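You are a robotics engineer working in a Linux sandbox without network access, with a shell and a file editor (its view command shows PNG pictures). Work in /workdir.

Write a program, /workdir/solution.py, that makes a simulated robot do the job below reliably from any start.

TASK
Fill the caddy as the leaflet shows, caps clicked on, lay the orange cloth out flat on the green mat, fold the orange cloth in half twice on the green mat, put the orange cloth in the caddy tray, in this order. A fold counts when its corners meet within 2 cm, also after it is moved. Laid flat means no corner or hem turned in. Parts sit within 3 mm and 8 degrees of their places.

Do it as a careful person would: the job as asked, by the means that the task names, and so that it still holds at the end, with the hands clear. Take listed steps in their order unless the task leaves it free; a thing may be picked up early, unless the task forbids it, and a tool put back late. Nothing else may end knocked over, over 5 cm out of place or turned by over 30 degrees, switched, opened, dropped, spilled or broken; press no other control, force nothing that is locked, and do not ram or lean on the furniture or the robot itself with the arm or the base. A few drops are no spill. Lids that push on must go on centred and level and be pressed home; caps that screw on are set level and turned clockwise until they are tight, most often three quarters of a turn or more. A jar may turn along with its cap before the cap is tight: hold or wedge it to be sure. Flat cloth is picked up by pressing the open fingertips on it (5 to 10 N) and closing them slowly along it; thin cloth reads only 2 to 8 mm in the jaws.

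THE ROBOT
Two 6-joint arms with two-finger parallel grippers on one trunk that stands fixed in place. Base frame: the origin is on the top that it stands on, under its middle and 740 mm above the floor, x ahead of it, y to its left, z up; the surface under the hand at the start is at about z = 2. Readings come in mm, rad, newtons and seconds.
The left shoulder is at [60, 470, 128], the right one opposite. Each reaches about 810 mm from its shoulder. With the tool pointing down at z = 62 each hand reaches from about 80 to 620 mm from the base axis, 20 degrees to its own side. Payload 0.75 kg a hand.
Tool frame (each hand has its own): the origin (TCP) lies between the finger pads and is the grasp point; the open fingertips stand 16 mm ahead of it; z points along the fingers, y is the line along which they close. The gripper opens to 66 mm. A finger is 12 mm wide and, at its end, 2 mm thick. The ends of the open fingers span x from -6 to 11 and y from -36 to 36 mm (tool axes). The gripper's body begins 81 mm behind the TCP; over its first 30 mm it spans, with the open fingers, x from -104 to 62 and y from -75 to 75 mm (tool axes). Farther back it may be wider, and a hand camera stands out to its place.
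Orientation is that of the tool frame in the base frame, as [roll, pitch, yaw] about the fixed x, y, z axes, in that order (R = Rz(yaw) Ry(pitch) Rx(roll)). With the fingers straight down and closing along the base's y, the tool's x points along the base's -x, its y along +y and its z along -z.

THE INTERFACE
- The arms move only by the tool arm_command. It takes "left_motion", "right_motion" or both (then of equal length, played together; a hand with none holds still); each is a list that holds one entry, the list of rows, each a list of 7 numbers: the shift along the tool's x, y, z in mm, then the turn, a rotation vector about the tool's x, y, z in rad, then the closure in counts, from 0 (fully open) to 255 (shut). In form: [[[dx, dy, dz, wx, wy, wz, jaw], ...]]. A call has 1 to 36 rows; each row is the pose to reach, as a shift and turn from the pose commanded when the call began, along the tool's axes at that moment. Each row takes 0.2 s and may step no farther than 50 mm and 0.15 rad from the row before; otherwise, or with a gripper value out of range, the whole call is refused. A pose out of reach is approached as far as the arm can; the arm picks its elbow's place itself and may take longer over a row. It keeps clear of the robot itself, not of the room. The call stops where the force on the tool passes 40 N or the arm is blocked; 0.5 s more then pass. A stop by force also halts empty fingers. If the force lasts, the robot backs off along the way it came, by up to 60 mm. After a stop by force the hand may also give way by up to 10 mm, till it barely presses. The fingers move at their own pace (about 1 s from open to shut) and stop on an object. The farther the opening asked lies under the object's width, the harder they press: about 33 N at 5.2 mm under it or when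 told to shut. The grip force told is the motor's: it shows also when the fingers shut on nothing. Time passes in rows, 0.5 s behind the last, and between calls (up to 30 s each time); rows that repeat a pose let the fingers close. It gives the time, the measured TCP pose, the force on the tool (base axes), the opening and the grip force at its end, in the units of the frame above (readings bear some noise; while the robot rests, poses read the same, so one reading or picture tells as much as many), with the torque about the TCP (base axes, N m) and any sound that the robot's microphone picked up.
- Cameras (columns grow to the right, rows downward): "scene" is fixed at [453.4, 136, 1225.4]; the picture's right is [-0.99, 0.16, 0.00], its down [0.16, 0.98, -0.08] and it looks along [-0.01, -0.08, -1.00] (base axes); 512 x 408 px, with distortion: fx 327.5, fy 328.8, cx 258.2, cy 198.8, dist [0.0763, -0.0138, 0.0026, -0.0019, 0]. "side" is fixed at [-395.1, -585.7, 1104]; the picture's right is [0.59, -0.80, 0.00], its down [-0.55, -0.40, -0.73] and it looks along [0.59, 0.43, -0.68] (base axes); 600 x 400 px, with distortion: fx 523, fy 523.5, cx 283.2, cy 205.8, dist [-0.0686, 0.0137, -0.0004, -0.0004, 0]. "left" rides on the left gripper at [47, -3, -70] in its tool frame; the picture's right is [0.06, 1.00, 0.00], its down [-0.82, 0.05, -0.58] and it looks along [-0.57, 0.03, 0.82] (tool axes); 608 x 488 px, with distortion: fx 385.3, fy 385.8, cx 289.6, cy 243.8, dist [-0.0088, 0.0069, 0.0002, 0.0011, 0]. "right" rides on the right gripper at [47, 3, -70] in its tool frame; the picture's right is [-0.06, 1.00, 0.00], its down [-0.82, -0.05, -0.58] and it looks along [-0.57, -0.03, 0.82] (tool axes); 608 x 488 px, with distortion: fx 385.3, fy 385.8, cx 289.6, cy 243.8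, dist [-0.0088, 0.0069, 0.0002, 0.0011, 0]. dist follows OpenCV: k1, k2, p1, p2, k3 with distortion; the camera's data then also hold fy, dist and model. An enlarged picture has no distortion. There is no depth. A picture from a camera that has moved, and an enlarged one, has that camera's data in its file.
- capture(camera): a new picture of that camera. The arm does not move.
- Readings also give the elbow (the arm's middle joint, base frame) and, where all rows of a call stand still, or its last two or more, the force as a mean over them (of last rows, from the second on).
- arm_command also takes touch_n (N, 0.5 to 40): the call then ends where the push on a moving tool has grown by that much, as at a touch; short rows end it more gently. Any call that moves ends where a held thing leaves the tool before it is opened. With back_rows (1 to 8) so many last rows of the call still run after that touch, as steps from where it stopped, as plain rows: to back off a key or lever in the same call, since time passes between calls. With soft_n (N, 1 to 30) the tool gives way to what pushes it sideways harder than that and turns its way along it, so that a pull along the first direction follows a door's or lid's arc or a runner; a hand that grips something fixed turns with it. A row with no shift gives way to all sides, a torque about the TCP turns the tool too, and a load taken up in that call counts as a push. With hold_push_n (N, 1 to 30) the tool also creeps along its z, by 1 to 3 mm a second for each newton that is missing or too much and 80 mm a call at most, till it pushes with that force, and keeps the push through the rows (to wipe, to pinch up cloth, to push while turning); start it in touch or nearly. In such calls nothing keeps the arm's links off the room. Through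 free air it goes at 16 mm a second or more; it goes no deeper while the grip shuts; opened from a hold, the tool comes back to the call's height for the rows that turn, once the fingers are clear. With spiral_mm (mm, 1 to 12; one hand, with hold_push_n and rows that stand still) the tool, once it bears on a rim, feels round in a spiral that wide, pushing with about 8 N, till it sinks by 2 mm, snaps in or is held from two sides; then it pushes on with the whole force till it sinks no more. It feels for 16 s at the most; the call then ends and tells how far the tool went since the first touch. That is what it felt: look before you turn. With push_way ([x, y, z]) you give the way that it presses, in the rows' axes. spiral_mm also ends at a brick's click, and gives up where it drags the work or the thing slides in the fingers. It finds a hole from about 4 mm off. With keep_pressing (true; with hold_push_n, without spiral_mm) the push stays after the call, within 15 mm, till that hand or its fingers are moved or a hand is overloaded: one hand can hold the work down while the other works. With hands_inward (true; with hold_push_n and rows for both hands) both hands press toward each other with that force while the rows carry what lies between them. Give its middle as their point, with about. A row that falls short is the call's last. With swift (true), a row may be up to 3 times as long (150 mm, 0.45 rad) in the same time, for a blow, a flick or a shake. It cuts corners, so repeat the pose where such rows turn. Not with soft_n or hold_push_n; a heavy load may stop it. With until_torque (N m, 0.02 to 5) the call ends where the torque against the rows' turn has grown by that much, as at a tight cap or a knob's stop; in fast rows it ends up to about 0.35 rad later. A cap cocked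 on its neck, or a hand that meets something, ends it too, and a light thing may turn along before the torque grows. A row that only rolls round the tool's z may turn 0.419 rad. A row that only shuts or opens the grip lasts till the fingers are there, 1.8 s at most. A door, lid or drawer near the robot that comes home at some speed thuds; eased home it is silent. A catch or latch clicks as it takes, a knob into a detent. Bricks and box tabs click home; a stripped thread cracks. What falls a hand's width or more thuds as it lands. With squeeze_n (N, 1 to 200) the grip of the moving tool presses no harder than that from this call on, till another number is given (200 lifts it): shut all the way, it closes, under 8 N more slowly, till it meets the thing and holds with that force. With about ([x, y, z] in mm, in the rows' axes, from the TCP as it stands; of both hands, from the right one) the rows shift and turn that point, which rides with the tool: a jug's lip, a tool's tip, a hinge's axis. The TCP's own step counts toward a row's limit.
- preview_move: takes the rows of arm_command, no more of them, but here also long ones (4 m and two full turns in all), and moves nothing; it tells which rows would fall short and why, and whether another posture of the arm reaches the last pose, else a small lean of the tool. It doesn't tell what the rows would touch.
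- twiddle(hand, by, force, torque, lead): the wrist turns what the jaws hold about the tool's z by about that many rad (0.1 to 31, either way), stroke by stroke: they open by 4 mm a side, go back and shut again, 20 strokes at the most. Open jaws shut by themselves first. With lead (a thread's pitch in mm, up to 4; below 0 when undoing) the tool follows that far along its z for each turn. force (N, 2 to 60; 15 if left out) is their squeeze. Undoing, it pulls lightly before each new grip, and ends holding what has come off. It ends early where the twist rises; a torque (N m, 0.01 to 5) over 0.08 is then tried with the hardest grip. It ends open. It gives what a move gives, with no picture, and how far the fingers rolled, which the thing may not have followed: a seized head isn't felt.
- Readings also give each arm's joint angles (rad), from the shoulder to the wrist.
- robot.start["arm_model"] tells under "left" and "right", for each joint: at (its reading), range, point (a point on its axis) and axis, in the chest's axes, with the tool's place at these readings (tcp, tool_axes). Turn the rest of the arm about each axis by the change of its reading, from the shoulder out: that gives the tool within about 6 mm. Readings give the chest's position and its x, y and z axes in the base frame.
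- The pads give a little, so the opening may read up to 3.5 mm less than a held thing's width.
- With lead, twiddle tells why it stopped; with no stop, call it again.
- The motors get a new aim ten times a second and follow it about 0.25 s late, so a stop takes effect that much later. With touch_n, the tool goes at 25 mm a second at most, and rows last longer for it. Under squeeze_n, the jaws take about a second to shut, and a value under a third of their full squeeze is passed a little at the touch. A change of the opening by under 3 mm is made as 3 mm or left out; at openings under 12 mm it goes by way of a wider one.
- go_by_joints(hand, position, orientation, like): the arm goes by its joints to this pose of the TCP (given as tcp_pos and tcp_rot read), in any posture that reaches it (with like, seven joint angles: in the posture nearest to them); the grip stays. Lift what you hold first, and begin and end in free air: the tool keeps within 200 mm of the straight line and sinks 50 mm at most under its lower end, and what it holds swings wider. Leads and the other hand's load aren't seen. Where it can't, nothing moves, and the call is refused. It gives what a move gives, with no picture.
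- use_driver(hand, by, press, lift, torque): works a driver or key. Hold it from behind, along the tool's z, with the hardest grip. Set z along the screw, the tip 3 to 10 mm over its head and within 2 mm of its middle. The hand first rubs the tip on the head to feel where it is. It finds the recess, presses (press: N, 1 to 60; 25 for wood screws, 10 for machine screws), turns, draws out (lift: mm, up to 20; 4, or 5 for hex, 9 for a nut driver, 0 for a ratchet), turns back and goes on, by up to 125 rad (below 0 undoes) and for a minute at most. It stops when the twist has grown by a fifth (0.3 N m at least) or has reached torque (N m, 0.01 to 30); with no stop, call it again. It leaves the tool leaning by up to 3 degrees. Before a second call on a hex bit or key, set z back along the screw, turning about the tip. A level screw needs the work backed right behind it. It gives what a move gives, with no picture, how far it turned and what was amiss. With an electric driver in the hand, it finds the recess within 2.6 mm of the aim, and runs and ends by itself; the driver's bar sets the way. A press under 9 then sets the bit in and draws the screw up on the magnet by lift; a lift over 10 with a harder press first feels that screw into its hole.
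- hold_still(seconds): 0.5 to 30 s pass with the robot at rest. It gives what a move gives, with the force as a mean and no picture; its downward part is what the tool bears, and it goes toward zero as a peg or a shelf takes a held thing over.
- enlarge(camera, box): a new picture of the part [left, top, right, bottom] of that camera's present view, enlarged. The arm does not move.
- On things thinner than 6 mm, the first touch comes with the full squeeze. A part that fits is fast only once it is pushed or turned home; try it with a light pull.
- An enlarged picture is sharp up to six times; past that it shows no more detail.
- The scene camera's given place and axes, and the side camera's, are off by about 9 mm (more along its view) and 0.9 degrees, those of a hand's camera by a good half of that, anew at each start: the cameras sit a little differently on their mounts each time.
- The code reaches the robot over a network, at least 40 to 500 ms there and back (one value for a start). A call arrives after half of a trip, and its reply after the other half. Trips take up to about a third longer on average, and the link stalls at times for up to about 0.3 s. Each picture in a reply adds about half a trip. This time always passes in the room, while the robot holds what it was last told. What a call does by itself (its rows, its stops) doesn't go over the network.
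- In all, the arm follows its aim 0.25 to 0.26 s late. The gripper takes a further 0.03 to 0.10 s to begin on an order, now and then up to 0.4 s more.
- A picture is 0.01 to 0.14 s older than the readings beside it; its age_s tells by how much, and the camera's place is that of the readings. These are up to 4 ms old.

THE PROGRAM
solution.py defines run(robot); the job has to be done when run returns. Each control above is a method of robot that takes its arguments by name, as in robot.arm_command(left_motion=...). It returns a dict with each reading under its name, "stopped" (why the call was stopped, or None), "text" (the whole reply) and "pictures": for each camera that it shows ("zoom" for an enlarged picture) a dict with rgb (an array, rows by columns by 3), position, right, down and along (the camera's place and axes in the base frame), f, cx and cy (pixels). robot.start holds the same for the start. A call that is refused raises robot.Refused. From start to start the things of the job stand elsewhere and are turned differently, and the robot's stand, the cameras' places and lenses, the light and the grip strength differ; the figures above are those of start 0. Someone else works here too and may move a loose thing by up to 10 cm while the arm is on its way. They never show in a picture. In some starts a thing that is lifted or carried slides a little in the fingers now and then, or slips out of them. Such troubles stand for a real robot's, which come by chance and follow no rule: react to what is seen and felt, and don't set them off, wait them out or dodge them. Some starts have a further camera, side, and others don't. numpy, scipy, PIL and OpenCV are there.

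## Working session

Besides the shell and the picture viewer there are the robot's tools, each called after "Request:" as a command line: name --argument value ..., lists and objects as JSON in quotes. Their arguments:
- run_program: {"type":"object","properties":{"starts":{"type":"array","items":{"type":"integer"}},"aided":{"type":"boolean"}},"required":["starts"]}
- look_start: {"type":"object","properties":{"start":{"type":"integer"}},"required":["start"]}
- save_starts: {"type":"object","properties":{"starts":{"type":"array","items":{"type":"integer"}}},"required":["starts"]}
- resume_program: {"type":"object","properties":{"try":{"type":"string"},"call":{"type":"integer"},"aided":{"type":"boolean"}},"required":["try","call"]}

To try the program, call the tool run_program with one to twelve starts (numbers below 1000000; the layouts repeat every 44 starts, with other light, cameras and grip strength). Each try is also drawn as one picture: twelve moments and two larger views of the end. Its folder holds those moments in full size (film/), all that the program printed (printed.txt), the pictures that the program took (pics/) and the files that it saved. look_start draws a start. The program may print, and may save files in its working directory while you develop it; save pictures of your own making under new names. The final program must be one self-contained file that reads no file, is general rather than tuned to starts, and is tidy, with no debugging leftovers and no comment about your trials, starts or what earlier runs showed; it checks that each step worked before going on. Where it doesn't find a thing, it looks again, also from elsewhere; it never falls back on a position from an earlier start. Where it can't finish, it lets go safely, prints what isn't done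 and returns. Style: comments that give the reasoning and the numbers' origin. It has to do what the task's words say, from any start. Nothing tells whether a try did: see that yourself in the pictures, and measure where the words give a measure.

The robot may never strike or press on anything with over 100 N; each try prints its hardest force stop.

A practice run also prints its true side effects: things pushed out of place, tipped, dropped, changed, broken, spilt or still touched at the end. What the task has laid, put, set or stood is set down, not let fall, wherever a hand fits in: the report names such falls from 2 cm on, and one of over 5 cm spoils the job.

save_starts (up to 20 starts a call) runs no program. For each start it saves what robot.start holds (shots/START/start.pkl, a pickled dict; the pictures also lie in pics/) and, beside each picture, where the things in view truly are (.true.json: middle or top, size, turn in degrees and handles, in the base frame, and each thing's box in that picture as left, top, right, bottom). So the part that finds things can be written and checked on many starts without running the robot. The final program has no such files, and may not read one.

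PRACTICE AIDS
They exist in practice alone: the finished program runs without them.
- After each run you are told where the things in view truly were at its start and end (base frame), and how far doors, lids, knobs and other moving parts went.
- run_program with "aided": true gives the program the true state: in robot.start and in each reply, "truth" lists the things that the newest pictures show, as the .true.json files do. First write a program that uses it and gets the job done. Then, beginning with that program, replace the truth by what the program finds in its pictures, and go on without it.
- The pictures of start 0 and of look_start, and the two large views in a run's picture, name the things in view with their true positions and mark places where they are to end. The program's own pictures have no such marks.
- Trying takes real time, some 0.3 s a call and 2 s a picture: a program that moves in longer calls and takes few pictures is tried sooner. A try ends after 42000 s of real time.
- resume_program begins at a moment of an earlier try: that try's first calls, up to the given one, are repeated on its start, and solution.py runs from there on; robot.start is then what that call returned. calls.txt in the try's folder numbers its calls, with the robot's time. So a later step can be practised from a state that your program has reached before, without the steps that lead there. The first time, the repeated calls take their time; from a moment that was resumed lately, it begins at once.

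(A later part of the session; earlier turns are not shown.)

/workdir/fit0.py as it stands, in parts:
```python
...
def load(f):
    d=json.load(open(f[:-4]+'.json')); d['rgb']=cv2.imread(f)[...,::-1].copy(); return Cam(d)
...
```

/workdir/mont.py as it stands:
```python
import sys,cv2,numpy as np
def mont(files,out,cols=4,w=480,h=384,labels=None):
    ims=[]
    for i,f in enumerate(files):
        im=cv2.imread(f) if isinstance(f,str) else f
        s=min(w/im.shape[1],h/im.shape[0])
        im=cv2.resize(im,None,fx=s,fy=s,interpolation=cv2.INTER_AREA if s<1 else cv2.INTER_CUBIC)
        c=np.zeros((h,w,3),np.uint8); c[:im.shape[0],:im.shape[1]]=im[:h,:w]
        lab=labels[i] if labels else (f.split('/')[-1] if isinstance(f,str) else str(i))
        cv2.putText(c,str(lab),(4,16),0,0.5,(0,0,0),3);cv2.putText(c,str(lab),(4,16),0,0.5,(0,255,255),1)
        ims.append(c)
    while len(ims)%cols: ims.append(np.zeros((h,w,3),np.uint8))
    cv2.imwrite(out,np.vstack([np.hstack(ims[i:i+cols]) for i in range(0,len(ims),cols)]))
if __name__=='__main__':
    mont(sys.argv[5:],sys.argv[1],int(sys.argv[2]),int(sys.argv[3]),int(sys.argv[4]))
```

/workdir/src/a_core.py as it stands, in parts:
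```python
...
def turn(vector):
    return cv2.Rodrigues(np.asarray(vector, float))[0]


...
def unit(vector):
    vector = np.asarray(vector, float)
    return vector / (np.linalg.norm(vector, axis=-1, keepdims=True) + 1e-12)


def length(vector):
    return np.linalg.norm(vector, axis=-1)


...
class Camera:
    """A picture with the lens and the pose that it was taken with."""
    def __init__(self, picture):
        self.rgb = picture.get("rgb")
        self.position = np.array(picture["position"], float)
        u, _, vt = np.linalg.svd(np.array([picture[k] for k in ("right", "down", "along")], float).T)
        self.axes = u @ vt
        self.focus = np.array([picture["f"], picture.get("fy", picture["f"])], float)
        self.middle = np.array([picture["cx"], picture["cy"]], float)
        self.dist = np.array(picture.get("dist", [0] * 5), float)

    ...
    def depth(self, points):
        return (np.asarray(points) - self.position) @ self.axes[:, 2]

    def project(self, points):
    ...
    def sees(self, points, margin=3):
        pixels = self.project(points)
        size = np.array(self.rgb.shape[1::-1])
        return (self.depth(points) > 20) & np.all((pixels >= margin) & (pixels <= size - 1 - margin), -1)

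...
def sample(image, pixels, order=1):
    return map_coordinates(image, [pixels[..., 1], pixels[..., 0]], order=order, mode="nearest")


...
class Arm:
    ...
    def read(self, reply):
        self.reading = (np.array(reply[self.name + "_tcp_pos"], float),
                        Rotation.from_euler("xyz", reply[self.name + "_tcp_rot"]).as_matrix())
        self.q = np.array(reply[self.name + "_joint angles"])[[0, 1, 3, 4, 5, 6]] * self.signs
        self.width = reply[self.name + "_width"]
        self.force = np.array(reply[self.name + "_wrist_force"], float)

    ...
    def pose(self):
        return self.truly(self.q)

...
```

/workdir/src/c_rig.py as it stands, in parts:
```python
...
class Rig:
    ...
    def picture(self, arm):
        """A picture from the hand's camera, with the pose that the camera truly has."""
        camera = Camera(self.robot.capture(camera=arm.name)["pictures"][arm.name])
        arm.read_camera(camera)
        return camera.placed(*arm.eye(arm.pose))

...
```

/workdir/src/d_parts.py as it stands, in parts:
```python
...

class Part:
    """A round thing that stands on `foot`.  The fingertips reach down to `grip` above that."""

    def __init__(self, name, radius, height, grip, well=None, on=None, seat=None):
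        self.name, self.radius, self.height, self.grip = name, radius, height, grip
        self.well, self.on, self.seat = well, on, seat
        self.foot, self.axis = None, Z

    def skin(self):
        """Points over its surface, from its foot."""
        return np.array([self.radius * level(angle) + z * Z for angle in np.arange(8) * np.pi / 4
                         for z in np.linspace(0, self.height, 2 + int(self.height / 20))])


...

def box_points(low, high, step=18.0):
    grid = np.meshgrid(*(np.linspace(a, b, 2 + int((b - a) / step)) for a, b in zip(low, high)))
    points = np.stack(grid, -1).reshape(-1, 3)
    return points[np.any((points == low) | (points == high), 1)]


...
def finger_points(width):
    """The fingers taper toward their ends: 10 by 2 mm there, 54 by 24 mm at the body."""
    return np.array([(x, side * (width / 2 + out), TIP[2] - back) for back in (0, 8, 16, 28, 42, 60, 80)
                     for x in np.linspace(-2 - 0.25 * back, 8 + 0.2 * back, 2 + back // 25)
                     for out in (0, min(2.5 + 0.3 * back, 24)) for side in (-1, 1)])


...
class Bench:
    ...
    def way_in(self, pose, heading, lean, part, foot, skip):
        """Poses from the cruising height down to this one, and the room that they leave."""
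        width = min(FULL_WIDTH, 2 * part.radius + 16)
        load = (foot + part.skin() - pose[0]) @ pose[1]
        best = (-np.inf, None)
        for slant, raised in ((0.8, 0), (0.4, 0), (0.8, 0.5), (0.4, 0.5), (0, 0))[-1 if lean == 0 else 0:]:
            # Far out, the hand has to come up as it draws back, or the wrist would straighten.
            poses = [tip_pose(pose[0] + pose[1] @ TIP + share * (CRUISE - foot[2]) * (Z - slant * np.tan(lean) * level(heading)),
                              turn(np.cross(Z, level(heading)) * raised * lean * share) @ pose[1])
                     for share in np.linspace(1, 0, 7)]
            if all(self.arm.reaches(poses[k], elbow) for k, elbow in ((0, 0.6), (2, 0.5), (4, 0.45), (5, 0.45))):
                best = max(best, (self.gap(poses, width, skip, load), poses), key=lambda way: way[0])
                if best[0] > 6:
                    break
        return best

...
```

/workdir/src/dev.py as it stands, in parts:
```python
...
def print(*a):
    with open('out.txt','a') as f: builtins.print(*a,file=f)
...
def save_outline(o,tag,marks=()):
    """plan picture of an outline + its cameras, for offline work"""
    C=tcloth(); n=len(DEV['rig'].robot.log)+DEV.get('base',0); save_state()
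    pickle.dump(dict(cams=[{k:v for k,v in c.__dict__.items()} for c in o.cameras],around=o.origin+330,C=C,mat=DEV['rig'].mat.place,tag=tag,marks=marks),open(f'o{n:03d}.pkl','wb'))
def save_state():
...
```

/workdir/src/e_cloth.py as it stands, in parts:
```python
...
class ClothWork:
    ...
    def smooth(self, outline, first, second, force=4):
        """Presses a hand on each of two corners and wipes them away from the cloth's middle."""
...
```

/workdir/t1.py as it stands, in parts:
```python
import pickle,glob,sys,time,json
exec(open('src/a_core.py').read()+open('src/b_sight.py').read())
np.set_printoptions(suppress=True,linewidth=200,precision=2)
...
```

```bash
cd /workdir && python3 - <<'E'
s=open('src/d_parts.py').read()
a=s.index("class Part:"); b=s.index("def box_points(")
s=s[:a]+'''OTHER, WHITE, TEAL, PURPLE, YELLOW, RED, BLUE, BLACK = range(1, 9)


def ramp(values, low, high):
    return np.clip((values - low) / (high - low), 0, 1)


def likeness(colours, paint):
    """From 0 to 1, how well these colours suit a paint.  The ranges allow for shade and colour casts."""
    hue, saturation, value = np.moveaxis(cv2.cvtColor(colours.astype(np.float32), cv2.COLOR_RGB2HSV), -1, 0)
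    if paint == WHITE:
        return ramp(colours[..., 0] / (colours[..., 2] + 1), 0.82, 0.94) * ramp(saturation, 0.3, 0.2) * ramp(value, 55, 85)
    if paint == BLACK:
        return ramp(value, 78, 52) * ramp(np.abs(colours[..., 2] - colours[..., 0]), 20, 9)
    if paint <= OTHER:
        return 0 * hue
    middle, half, vivid = {TEAL: (178, 17, 0.5), PURPLE: (274, 26, 0.33), YELLOW: (47, 11, 0.55),
                           RED: (0, 16, 0.45), BLUE: (221, 14, 0.52)}[paint]
    off = np.abs((hue - middle + 180) % 360 - 180)
    return ramp(off, half + 4, half - 4) * ramp(saturation, vivid - 0.1, vivid + 0.1) * ramp(value, 14, 28)


class Part:
    """A round thing that stands on `foot`.  The fingertips reach down to `grip` above that.

    Its profile is a list of (height, radius, paint from there to the next), measured in close views.
    """

    def __init__(self, name, profile, grip, well=None, on=None, seat=None):
        self.name, self.profile, self.grip = name, np.array(profile, float), grip
        self.height, self.radius = self.profile[:, :2].max(0)
        self.well, self.on, self.seat = well, on, seat
        self.foot, self.axis = None, Z

    def around(self, heights, radii, angles, pose=None):
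        """Points at these heights, radii and angles, and the level way outward at each."""
        foot, axis = pose or (self.foot, self.axis)
        first = unit(np.cross(axis, X if abs(axis[0]) < 0.9 else Y))
        out = np.cos(angles)[..., None] * first + np.sin(angles)[..., None] * np.cross(axis, first)
        return foot + np.asarray(heights)[..., None] * axis + np.asarray(radii)[..., None] * out, out

    def skin(self, pose):
        heights = np.linspace(0, self.height, 2 + int(self.height / 20))
        return self.around(heights[:, None], self.radius, np.arange(8) * np.pi / 4, pose)[0].reshape(-1, 3)

    def draw(self, labels, camera, own=True, pose=None):
        """Paints the part into a picture of labels, its farthest rings first."""
        foot, axis = pose or (self.foot, self.axis)
        heights, radii, paints = self.profile.T
        rings = self.around(heights[:, None], radii[:, None], np.linspace(0, 2 * np.pi, 32), pose)[0]
        if camera.depth(rings).min() < 10:
            return
        rings, eye = (camera.project(rings) * 16).astype(np.int32), (camera.position - foot) @ axis
        for k in np.argsort(-np.abs((heights[1:] + heights[:-1]) / 2 - eye) - 1e-3 * (radii[1:] + radii[:-1])):
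            cv2.fillConvexPoly(labels, cv2.convexHull(np.vstack(rings[k:k + 2])), int(paints[k]) if own else -1, shift=4)


def make_parts():
    """In the leaflet's order.  A cap's seat is the height of its lower rim on its holder."""
    spray = Part("spray", [(0, 15, WHITE), (51, 15, TEAL), (58, 15, WHITE), (61, 15, WHITE), (68, 10.5, OTHER),
                           (68, 10, OTHER), (78, 10, OTHER), (78, 6, WHITE), (89, 6, WHITE), (90, 5, WHITE),
                           (90, 0, 0)], 36, well=1)
    pot = Part("putty pot", [(0, 19, WHITE), (29, 19, PURPLE), (33, 19, WHITE), (35.5, 19, WHITE), (36, 16.3, WHITE),
                             (42.5, 16.3, WHITE), (43, 14.5, BLUE), (43, 0, 0)], 24, well=2)
    tube = Part("swab tube", [(0, 9, YELLOW), (25, 9, WHITE), (49, 9, YELLOW), (62, 9, YELLOW), (62, 7, YELLOW),
                              (70, 7, OTHER), (70, 0, 0)], 36, well=4)
    brush = Part("brush", [(0, 6.9, RED), (48, 6.9, OTHER), (58, 6.7, OTHER), (58, 6, BLACK), (72, 7.5, BLACK),
                           (78, 6, BLACK), (78, 0, 0)], 32, well=3)
    caps = [Part(name, [(0, radius, paint), (height - 1, radius, paint), (height, radius - 1, paint), (height, 0, 0)],
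                 grip, on=holder, seat=seat)
            for name, paint, radius, height, grip, holder, seat in (("teal cap", TEAL, 12.5, 25, 6, spray, 68.5),
                                                                    ("purple cap", PURPLE, 19, 10, 2.5, pot, 36),
                                                                    ("black cap", BLACK, 9.5, 14, 3, tube, 62))]
    return [spray, pot, tube, *caps, brush]


def colours_at(camera, pixels):
    return np.stack([sample(camera.smooth[..., k], pixels) for k in range(3)], -1)


class PartFit:
    """A part's shape laid on a picture.  `spread` is how far foot and axis may be from `pose`, as a matrix.

    `cover` labels the picture with -1 wherever something else is in front of the part.
    """

    def __init__(self, camera, part, pose, spread, cover, reach=3.0):
        def moved(change):
            change = spread @ change
            return pose[0] + change[:3], turn(change[3:]) @ pose[1]

        def misses(change):
            return ((camera.project(part.around(*marks[found].T, moved(change))[0]) - pixels[found]) * normals[found]).sum(1)

        change, scale = np.zeros(6), camera.focus[0] / camera.depth(pose[0] + pose[1] * part.height / 2)
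        for width in np.maximum(2.5, reach * scale * np.array([1, 0.5, 0.25, 0])):
            marks, pixels, normals, found = self.edges(camera, part, moved(change), cover, width)
            if found.sum() < 6:
                break
            # Neighbouring marks err together, so each counts as good to a pixel and a half.
            fit = least_squares(lambda c: np.r_[misses(c) / 1.5, c], change, loss="soft_l1", f_scale=max(0.4, width / 8))
            change = fit.x
        self.pose, self.count = moved(change), 0 if found.sum() < 6 else (np.abs(misses(change)) < 1.2).sum()
        self.share = self.count / max(1, len(marks))
        self.good = self.count >= 12 and self.share >= 0.45
        self.debug = (marks, pixels, normals, found)

    @staticmethod
    def edges(camera, part, pose, cover, width):
        """Marks (height, radius, angle) on the visible edges, and where the picture has each."""
        labels = np.zeros(cover.shape, np.int32)
        part.draw(labels, camera, pose=pose)
        labels[cover < 0] = -1
        eye, first = camera.position - pose[0], part.around(0, 0, np.array([0, np.pi / 2]), pose)[1]
        toward, far = np.arctan2(*(first @ eye)[::-1]), length(first @ eye)
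        step, marks, onward = max(1.0, 2.5 * length(eye) / camera.focus[0]), [], []
        for (low, r0, _), (high, r1, _) in zip(part.profile[:-1], part.profile[1:]):
            for angle in np.linspace(0, 2 * np.pi, int(2 * np.pi * r0 / step), endpoint=False):
                marks.append((low, r0, angle))
                onward.append((low, r0, angle + 0.02))
            slope = (r1 - r0) / max(high - low, 1e-6)
            cosine = (r0 + slope * (eye @ pose[1] - low)) / far
            for z in np.arange(low + step / 2, high, step) if abs(cosine) < 1 else ():
                for angle in toward + np.arccos(cosine) * np.array([-1, 1]):
                    marks.append((z, r0 + slope * (z - low), angle))
                    onward.append((z + 0.2, r0 + slope * (z + 0.2 - low), angle))
        marks = np.array(marks)
        points = part.around(*marks.T, pose)[0]
        pixels = camera.project(points)
        normals = unit(camera.project(part.around(*np.array(onward).T, pose)[0]) - pixels)[:, ::-1] * [-1, 1]
        back, ahead = (sample(labels, pixels + side * 1.2 * normals, 0) for side in (-1, 1))
        shown = camera.sees(points, 4) & (back != ahead) & (np.minimum(back, ahead) >= 0) & (np.maximum(back, ahead) > OTHER)
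        marks, pixels, normals, back, ahead = (values[shown] for values in (marks, pixels, normals, back, ahead))
        if len(marks) == 0:
            return marks, pixels, normals, np.zeros(0, bool)
        # An edge is where one paint gives way to the other, and exactly where the colour changes most.
        steps = np.arange(-width - 1.5, width + 1.51, 0.5)
        colours = colours_at(camera, pixels[:, None] + steps[:, None] * normals[:, None])
        paints = sum(likeness(colours, paint) * (1.0 * (ahead == paint) - (back == paint))[:, None]
                     for paint in np.unique(part.profile[:, 2]))
        rises = np.maximum(paints[:, 6:] - paints[:, :-6], 0)
        changes = length(colours[:, 2:] - colours[:, :-2])[:, 2:-2]
        steps = steps[3:-3]
        best = np.argmax(rises * np.sqrt(changes) * (1 - 0.5 * (steps / width) ** 2), 1)
        weights = changes ** 3 * (np.abs(steps - steps[best, None]) < 1.6) + 1e-9
        shift = weights @ steps / weights.sum(1)
        return marks, pixels + shift[:, None] * normals, normals, rises[np.arange(len(best)), best] > 0.3


def search_table(camera, part, feet, cover):
    """For each of these feet, how well the picture shows the part standing there, from -1 to 1."""
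    heights, radii, paints = part.profile.T
    toward = unit((camera.position - feet) * [1, 1, 0])
    aside, upward = np.cross(Z, toward), unit(np.cross(camera.position - feet, np.cross(Z, toward)))
    maps = {paint: likeness(camera.smooth, paint) for paint in set(paints) - {0, OTHER}}
    seen = np.ones(len(feet), bool)

    def evidence(paint, points):
        pixels = camera.project(points)
        seen[...] &= camera.sees(points, 0)
        return np.where(sample(cover, pixels, 0) < 0, np.nan, sample(maps[paint], pixels, 0))

    scores = {paint: [] for paint in maps}
    for k in np.nonzero(paints > OTHER)[0]:
        z, r = heights[k:k + 2].mean(), radii[k:k + 2].mean()
        if radii[k + 1] == 0:
            inner = [z * Z + 1.4 * r * way for way in (toward, -toward, aside, -aside)]
        elif heights[k + 1] - heights[k] > 3:
            inner = [h * Z + r * (np.cos(a) * toward + np.sin(a) * aside) for a in (-0.8, 0, 0.8)
                     for h in np.linspace(heights[k], heights[k + 1], 3 + int((heights[k + 1] - heights[k]) / 20))[1:-1]]
        else:
            continue
        scores[paints[k]] += [evidence(paints[k], feet + offset) for offset in inner]
    # Its first paint must end at its foot and its sides, or any large patch of it would do.
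    halo = [(radii[0] + 5) * toward] + [side * (radii[0] + 4) * aside + heights[1] / 3 * Z for side in (-1, 1)]
    beyond = np.nan_to_num([evidence(paints[0], feet + offset) for offset in halo]).mean(0)
    means = [np.nansum(values, 0) / np.maximum(np.isfinite(values).sum(0), 0.7 * len(values)) for values in scores.values() if values]
    return ((np.mean(means, 0) + np.min(means, 0)) / 2 - beyond) * seen


def finger_cover(camera, pose, width):
    """A picture of labels with -1 on the hand's own fingers."""
    cover = np.zeros(camera.rgb.shape[:2], np.int32)
    points = finger_points(width)
    for side in (-1, 1):
        finger = pose[0] + points[(points[:, 1] * side > 0) & (points[:, 2] > -50)] @ pose[1].T
        cv2.fillConvexPoly(cover, cv2.convexHull(camera.project(finger).astype(np.int32)), -1)
    return cover


'''+s[b:]
s=s.replace("load = (foot + part.skin() - pose[0]) @ pose[1]","load = (part.skin((foot, Z)) - pose[0]) @ pose[1]")
open('src/d_parts.py','w').write(s)
s=open('src/a_core.py').read()
s=s.replace('''        self.rgb = picture.get("rgb")
''','''        self.rgb = picture["rgb"]
        self.smooth = cv2.GaussianBlur(self.rgb.astype(np.float32), (0, 0), 0.7)
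''')
open('src/a_core.py','w').write(s)
E
sed -i 's/{k:v for k,v in c.__dict__.items()}/{k:v for k,v in c.__dict__.items() if k!="smooth"}/' src/dev.py
cat > pv.py <<'E'
from off import *
from mont import mont
def cam(d):
    c=Camera.__new__(Camera); c.__dict__.update(d); c.smooth=cv2.GaussianBlur(c.rgb.astype(np.float32),(0,0),.7); return c
def shots(run): return pickle.load(open(f'/workdir/runs/{run}/shots.pkl','rb'))
def show(c,part,f,cover=None,k=2,box=None):
    im=cv2.resize(c.rgb[...,::-1],None,fx=k,fy=k,interpolation=cv2.INTER_CUBIC); im=np.clip(im*1.3,0,255).astype(np.uint8)
    if cover is not None:
        for ct in cv2.findContours((cover<0).astype(np.uint8),cv2.RETR_LIST,cv2.CHAIN_APPROX_SIMPLE)[0]: cv2.polylines(im,[ct*k],True,(255,255,0),1)
    marks,px,nm,found=f.debug
    if len(marks)==0: return im
    u=c.project(part.around(*marks.T,f.pose)[0]); ms=((u-px)*nm).sum(1)
    for a,m,fo in zip(u,ms,found): cv2.circle(im,tuple(((a+.5)*k*8).astype(int).tolist()),10,(0,255,0) if fo and abs(m)<1.2 else (0,255,255) if fo else (0,0,255),-1,cv2.LINE_AA,3)
    lo=np.maximum(u.min(0)-25,0).astype(int)*k; hi=(u.max(0)+25).astype(int)*k
    return im[lo[1]:hi[1],lo[0]:hi[0]] if box else im
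def held(x,P):
    c=cam(x['cam']); p=P[x['part']]; pl,ax=x['pose']; pose=(pl+ax@x['hold'][0],ax@x['hold'][1])
    S=np.zeros((6,6)); S[:3,:3]=ax*[3,1.5,2]; S[3:,3:]=ax*[.02,.05,.001]
    f=PartFit(c,p,pose,S,np.zeros(c.rgb.shape[:2],int)); return c,p,f
if __name__=='__main__':
    P={p.name:p for p in make_parts()}; ims=[]; res={}
    for s in (0,4,16,21,24,29):
        for x in shots(f'031_start{s}'):
            if x['tag'] in('low','high','held') and x['width']>5:
                c,p,f=held(x,P); pl,ax=x['pose']; d=(f.pose[0]-pl)@ax-x['hold'][0]; t=(f.pose[1]@ax-x['hold'][1])[:2]*57.3
                res.setdefault(p.name,[]).append(np.r_[d,t,f.count,f.share*100])
                if s==4 and x['tag']=='low': ims.append(show(c,p,f,finger_cover(c,x['pose'],x['width']),2,True))
    for n,R in res.items(): R=np.array(R); print(n,len(R),'mean',R.mean(0),'sd',R.std(0),'min share',R[:,-1].min().round())
    mont(ims,'v/m.png',4,480,760)
E
time python3 pv.py
```

```text
spray 12 mean [  0.2   0.1  -1.7   0.8   0.1 257.8  65.4] sd [0.8 0.2 0.7 0.4 0.2 7.1 1.5] min share 62.0
putty pot 12 mean [  0.2   0.2  -0.8  -0.1  -0.  309.8  75.1] sd [ 0.6  0.1  0.9  0.2  0.1 37.2  8.2] min share 56.0
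swab tube 12 mean [  0.3   0.2  -1.3   0.4  -0.2 173.9  69.9] sd [ 0.6  0.3  0.8  0.5  0.4 11.5  4.7] min share 63.0
teal cap 9 mean [ 0.1  0.  -0.5  1.9 -0.6 92.9 64.4] sd [ 0.9  0.1  1.3  2.5  0.6 14.2 10.3] min share 49.0
purple cap 13 mean [  0.5   0.1  -1.1   1.2   0.  148.2  89.8] sd [ 0.7  0.1  0.4  0.8  0.2 12.   7.2] min share 73.0
black cap 13 mean [ 0.5  0.1 -1.1  2.4 -0.1 54.1 55.3] sd [ 0.6  0.1  2.1  5.8  0.4 10.4  8.8] min share 41.0
brush 10 mean [  0.2  -0.1  -0.3   0.    0.2 164.5  73.8] sd [ 0.6  0.2  0.3  0.1  0.3 19.6  8. ] min share 60.0
real	0m3.649s
user	0m3.441s
sys	0m0.314s
```

```bash
cd /workdir && ls && wc -l src/*.py
```

```text
base.py
cal.pkl
cal2.pkl
col.py
dry.py
dry2.py
e1.py
e2.py
e3.py
fit0.py
fit1.py
fit2.py
fit3.py
fit4.py
fit5.py
fit6.py
last.sh
lay.py
mk.sh
mont.py
off.py
pics
plan.py
prof.py
pv.py
reach.py
runs
shots
smoke.py
solution.py
src
start0
summ.py
t1.py
t2.py
t3.py
t4.py
t5.py
t6.py
t7.py
t8.py
tips.py
v
x1.py
x10.py
x11.py
x12.py
x13.py
x14.py
x15.py
x16.py
x17.py
x18.py
x19.py
x2.py
x3.py
x4.py
x5.py
x5lib.py
x6.py
x7.py
x8.py
x9.py
  286 src/a_core.py
  334 src/b_sight.py
  249 src/c_rig.py
  309 src/d_parts.py
   77 src/dev.py
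  258 src/e_cloth.py
 1513 total
```

```bash
cd /workdir && cat src/a_core.py
```

```text
import copy

import cv2
import numpy as np
from scipy.ndimage import binary_fill_holes, distance_transform_edt, map_coordinates
from scipy.optimize import least_squares
from scipy.spatial.transform import Rotation

# ---------------------------------------------------------------------------
# Geometry.  Lengths are mm and angles rad; a pose is (position, axes as columns).
# ---------------------------------------------------------------------------

X, Y, Z = np.eye(3)


class Trouble(Exception):
    """A step could not be done, and trying on would not help."""


class Setback(Trouble):
    """An attempt went wrong, and another may go better."""


def turn(vector):
    return cv2.Rodrigues(np.asarray(vector, float))[0]


def turn_of(axes):
    return Rotation.from_matrix(axes).as_rotvec()


def unit(vector):
    vector = np.asarray(vector, float)
    return vector / (np.linalg.norm(vector, axis=-1, keepdims=True) + 1e-12)


def length(vector):
    return np.linalg.norm(vector, axis=-1)


def wrap(angle):
    return (angle + np.pi) % (2 * np.pi) - np.pi


def level(angle):
    """The level unit vector with this bearing."""
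    return np.array([np.cos(angle), np.sin(angle), 0.0])


def bearing(vector):
    return np.arctan2(vector[1], vector[0])


def at_height(point, z):
    return np.array([point[0], point[1], z], float)


def tool_axes(heading, lean=0.0, spin=0.0):
    """Fingers down, then leant to point along the heading, then rolled about themselves."""
    return turn(Z * heading) @ turn(-Y * lean) @ np.diag([-1.0, 1.0, -1.0]) @ turn(Z * spin)


def between(first, last, share):
    return (first[0] + share * (last[0] - first[0]),
            first[1] @ turn(share * turn_of(first[1].T @ last[1])))


class Camera:
    """A picture with the lens and the pose that it was taken with."""

    def __init__(self, picture):
        self.rgb = picture["rgb"]
        self.smooth = cv2.GaussianBlur(self.rgb.astype(np.float32), (0, 0), 0.7)
        self.position = np.array(picture["position"], float)
        u, _, vt = np.linalg.svd(np.array([picture[k] for k in ("right", "down", "along")], float).T)
        self.axes = u @ vt
        self.focus = np.array([picture["f"], picture.get("fy", picture["f"])], float)
        self.middle = np.array([picture["cx"], picture["cy"]], float)
        self.dist = np.array(picture.get("dist", [0] * 5), float)

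    def placed(self, position, axes):
        other = copy.copy(self)
        other.position, other.axes = position, axes
        return other

    def nudged(self, change):
        return self.placed(self.position + change[:3], turn(change[3:6]) @ self.axes)

    def depth(self, points):
        return (np.asarray(points) - self.position) @ self.axes[:, 2]

    def project(self, points):
        local = (np.asarray(points, float) - self.position) @ self.axes
        # The lens model holds only near the picture, so what lies far outside is pinned there.
        x, y = (np.clip(local[..., k] / np.maximum(local[..., 2], 1e-3), -1.5, 1.5) for k in (0, 1))
        k1, k2, p1, p2, k3 = self.dist
        r2 = x * x + y * y
        gain = 1 + r2 * (k1 + r2 * (k2 + r2 * k3))
        bent = np.stack([x * gain + 2 * p1 * x * y + p2 * (r2 + 2 * x * x),
                         y * gain + p1 * (r2 + 2 * y * y) + 2 * p2 * x * y], -1)
        return bent * self.focus + self.middle

    def sees(self, points, margin=3):
        pixels = self.project(points)
        size = np.array(self.rgb.shape[1::-1])
        return (self.depth(points) > 20) & np.all((pixels >= margin) & (pixels <= size - 1 - margin), -1)

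    def rays(self, pixels):
        matrix = np.array([[self.focus[0], 0, self.middle[0]], [0, self.focus[1], self.middle[1]], [0, 0, 1]])
        pixels = np.asarray(pixels, float)
        flat = cv2.undistortPoints(pixels.reshape(-1, 1, 2), matrix, self.dist).reshape(-1, 2)
        return (np.c_[flat, np.ones(len(flat))] @ self.axes.T).reshape(pixels.shape[:-1] + (3,))

    def on_plane(self, pixels, z):
        rays = self.rays(pixels)
        return self.position + rays * ((z - self.position[2]) / rays[..., 2])[..., None]


def sample(image, pixels, order=1):
    return map_coordinates(image, [pixels[..., 1], pixels[..., 0]], order=order, mode="nearest")


# ---------------------------------------------------------------------------
# One arm: its kinematics, and how the truth and the command differ from its readings.
# ---------------------------------------------------------------------------

# Shoulder to elbow, elbow to wrist, wrist to TCP, the upper arm's kink and the joints' ranges,
# all from robot.start["arm_model"].  Joints: waist, shoulder, elbow, roll, pitch, roll.
UPPER_ARM, FOREARM, WRIST, KINK = 305.9, 300.0, 199.7, 0.1956
LOWEST = np.array([-3.0, -1.78, 0.20, -3.0, 0.05, -3.0])
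HIGHEST = np.array([3.0, 1.19, 3.05, 3.0, 2.15, 3.0])
FLANGE = np.array([[0, 0, 1], [0, 1, 0], [-1, 0, 0.0]])
# A soft joint stops short of its command: by its give times the arm's weight on it (rad per
# kg m) and by its friction (rad).  Both are first guesses; Arm.learn() refines them.
GIVE = np.array([0, -0.018, -0.027, -0.3, 0, 0])
FRICTION = np.array([0.005, 0.010, 0.0105, 0.0035, 0.006, 0.007])
# How far each error of an arm is to be expected from zero.  The task's text gives "some
# millimetres and 2 to 6 degrees" at the tool, and 5 mm and half a degree for a hand's camera.
ERROR_SPREAD = np.r_[0.015, [0.03] * 5,     # the joints' zeros
                     0.05, 0.05, 0.1, 0.1,  # bending under weight, shoulder to wrist pitch
                     4, 4, 4, 0.01, 0.01,   # the foot's place and tilt
                     [3.5] * 3, [0.006] * 3]  # the camera on its mount


class Arm:
    def __init__(self, name, start):
        self.name = name
        self.shoulder = np.array(start["arm_model"][name]["point"][1], float) + [0, 0, start["chest position"][2]]
        self.errors = np.zeros(len(ERROR_SPREAD))
        # The left arm is the right one's mirror image, so three of its joints count backwards.
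        self.signs = np.array([-1, 1, 1, -1, 1, -1]) if name == "left" else np.ones(6)
        self.jaw = 0
        self.read(start)
        self.way = np.zeros(6)
        self.lead = np.array([-FRICTION, 0 * FRICTION, FRICTION])
        self.goal = self.q
        self.aim = self.forward(self.q + GIVE * self.weight(self.q))
        self.aim_known = False
        self.target = None
        # The camera's mount as the task's text gives it: pitched by 35 degrees, rolled by 0.06 rad.
        roll = turn(Z * (-0.06 if name == "left" else 0.06))
        self.mount = (roll @ [47.0, 0, -70.0], roll @ turn(-Y * np.radians(35)) @ turn(Z * np.pi / 2))
        self.lens = Camera(start["pictures"][name])
        self.sightings, self.tips = [], None

    def read(self, reply):
        self.reading = (np.array(reply[self.name + "_tcp_pos"], float),
                        Rotation.from_euler("xyz", reply[self.name + "_tcp_rot"]).as_matrix())
        self.q = np.array(reply[self.name + "_joint angles"])[[0, 1, 3, 4, 5, 6]] * self.signs
        self.width = reply[self.name + "_width"]
        self.force = np.array(reply[self.name + "_wrist_force"], float)

    def links(self, q):
        """The tool's pose, and each joint's axis and a point on it."""
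        waist = turn(Z * q[0])
        upper = waist @ turn(Y * (q[1] + KINK - np.pi / 2))
        fore = upper @ turn(Y * (q[2] - KINK))
        rolled = fore @ turn(X * q[3])
        hand = rolled @ turn(Y * q[4]) @ turn(X * q[5])
        elbow = self.shoulder + UPPER_ARM * upper[:, 0]
        wrist = elbow + FOREARM * fore[:, 0]
        return ((wrist + WRIST * hand[:, 0], hand @ FLANGE),
                np.array([Z, waist[:, 1], waist[:, 1], fore[:, 0], rolled[:, 1], hand[:, 0]]),
                np.array([self.shoulder, self.shoulder, elbow, wrist, wrist, wrist]))

    def forward(self, q):
        return self.links(q)[0]

    def inverse(self, pose):
        """The joints for a pose, with the wrist bent the way that it starts; None out of reach."""
        position, axes = pose
        wrist = position - WRIST * axes[:, 2] - self.shoulder
        cosine = (wrist @ wrist - UPPER_ARM ** 2 - FOREARM ** 2) / (2 * UPPER_ARM * FOREARM)
        if abs(cosine) > 1:
            return None
        bend = np.arccos(cosine)
        rise = (np.arctan2(wrist[2], np.hypot(wrist[0], wrist[1]))
                + np.arctan2(FOREARM * np.sin(bend), UPPER_ARM + FOREARM * np.cos(bend)))
        m = (turn(Z * bearing(wrist)) @ turn(Y * (bend - rise))).T @ axes @ FLANGE.T
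        return np.array([bearing(wrist), np.pi / 2 - rise - KINK, bend + KINK, np.arctan2(m[1, 0], -m[2, 0]),
                         np.arccos(np.clip(m[0, 0], -1, 1)), np.arctan2(m[0, 1], m[0, 2])])

    def weight(self, q):
        """The arm's weight as a moment about each joint (kg m), from rough masses of its links."""
        (position, axes), joint_axes, points = self.links(q)
        centres = np.array([(points[1] + points[2]) / 2, (points[2] + points[3]) / 2, points[3],
                            position - 90 * axes[:, 2]])
        masses = np.array([1.0, 0.9, 0.3, 0.8]) * (np.array([2, 3, 5, 6]) > np.arange(6)[:, None])
        arms = masses @ centres - masses.sum(1)[:, None] * points
        return (arms[:, 0] * joint_axes[:, 1] - arms[:, 1] * joint_axes[:, 0]) / 1000

    def joint_errors(self, q):
        return self.errors[:6] + np.r_[0, self.errors[6:10], 0] * self.weight(q)

    def truly(self, q):
        """Where the tool truly is when the joints read q."""
        position, axes = self.forward(q + self.joint_errors(q))
        tilt = turn([self.errors[13], self.errors[14], 0])
        return self.shoulder + self.errors[10:13] + tilt @ (position - self.shoulder), tilt @ axes

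    def joints_for(self, pose):
        """What the joints have to read for the tool to be truly at this pose; None out of reach."""
        tilt = turn([self.errors[13], self.errors[14], 0]).T
        true_q = self.inverse((self.shoulder + tilt @ (pose[0] - self.shoulder - self.errors[10:13]), tilt @ pose[1]))
        if true_q is None:
            return None
        q = true_q - self.joint_errors(true_q - self.errors[:6])
        return q if np.all((q > LOWEST) & (q < HIGHEST)) else None

    def reaches(self, pose, elbow=0.45):
        """Whether the pose can be had with elbow and wrist bent; straight, they fall short of commands."""
        q = self.joints_for(pose)
        return q is not None and q[2] > elbow and q[4] > 0.22

    def read_camera(self, camera):
        """A picture's own pose is free of the readings' noise, so it gives the joints best."""
        axes = camera.axes @ self.mount[1].T
        q = self.inverse((camera.position - axes @ self.mount[0], axes))
        if q is not None and np.abs(q - self.q).max() < 0.1:
            self.q = q

    def true_mount(self, errors=None):
        errors = self.errors if errors is None else errors
        return self.mount[0] + errors[15:18], turn(errors[18:21]) @ self.mount[1]

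    def eye(self, pose):
        """The hand camera's pose when the tool is at this one."""
        offset, axes = self.true_mount()
        return pose[0] + pose[1] @ offset, pose[1] @ axes

    def eye_slopes(self, q):
        """How the hand camera shifts and turns with each of the arm's errors, as columns."""
        pose, joint_axes, points = self.links(q + self.joint_errors(q))
        eye, none = self.eye(pose)[0], np.zeros((3, 3))
        joints = np.c_[np.cross(joint_axes, eye - points), joint_axes].T
        tilts = np.c_[np.cross([X, Y], eye - self.shoulder), [X, Y]].T
        return np.c_[joints, (joints * self.weight(q))[:, 1:5], np.r_[np.eye(3), none], tilts,
                     np.r_[pose[1], none], np.r_[none, pose[1]]]

    @property
    def pose(self):
        return self.truly(self.q)

    def heading(self, point):
        return bearing(np.asarray(point)[:2] - self.shoulder[:2])

    def command_for(self, q):
        """The pose to command so that the joints go on to q, given the way that each goes."""
        change = q - self.goal
        self.way = np.where(np.abs(change) > 3e-4, np.sign(change), self.way)
        self.goal = np.where(np.abs(change) > 3e-4, q, self.goal)
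        self.aim_q = q + GIVE * self.weight(q) + self.lead[self.way.astype(int) + 1, np.arange(6)]
        return self.forward(self.aim_q)

    def learn(self, start_q):
        """After a free move: what is left to the goal corrects the command or the joints' leads."""
        short = self.goal - self.q
        if not self.aim_known:
            # Pressing shifts the command by an amount that isn't told, but doesn't turn it.
            self.aim = (self.aim[0] + self.reading[0] - self.forward(self.goal)[0], self.aim[1])
            self.aim_known = True
        elif np.abs(short).max() < 0.04:
            moved = np.abs(self.q - start_q) > 0.001
            self.lead[self.way.astype(int) + 1, np.arange(6)] += 0.6 * short * moved
            usual = np.outer([-1, 0, 1], FRICTION)
            self.lead = usual + np.clip(self.lead - usual, -0.015, 0.015)
```

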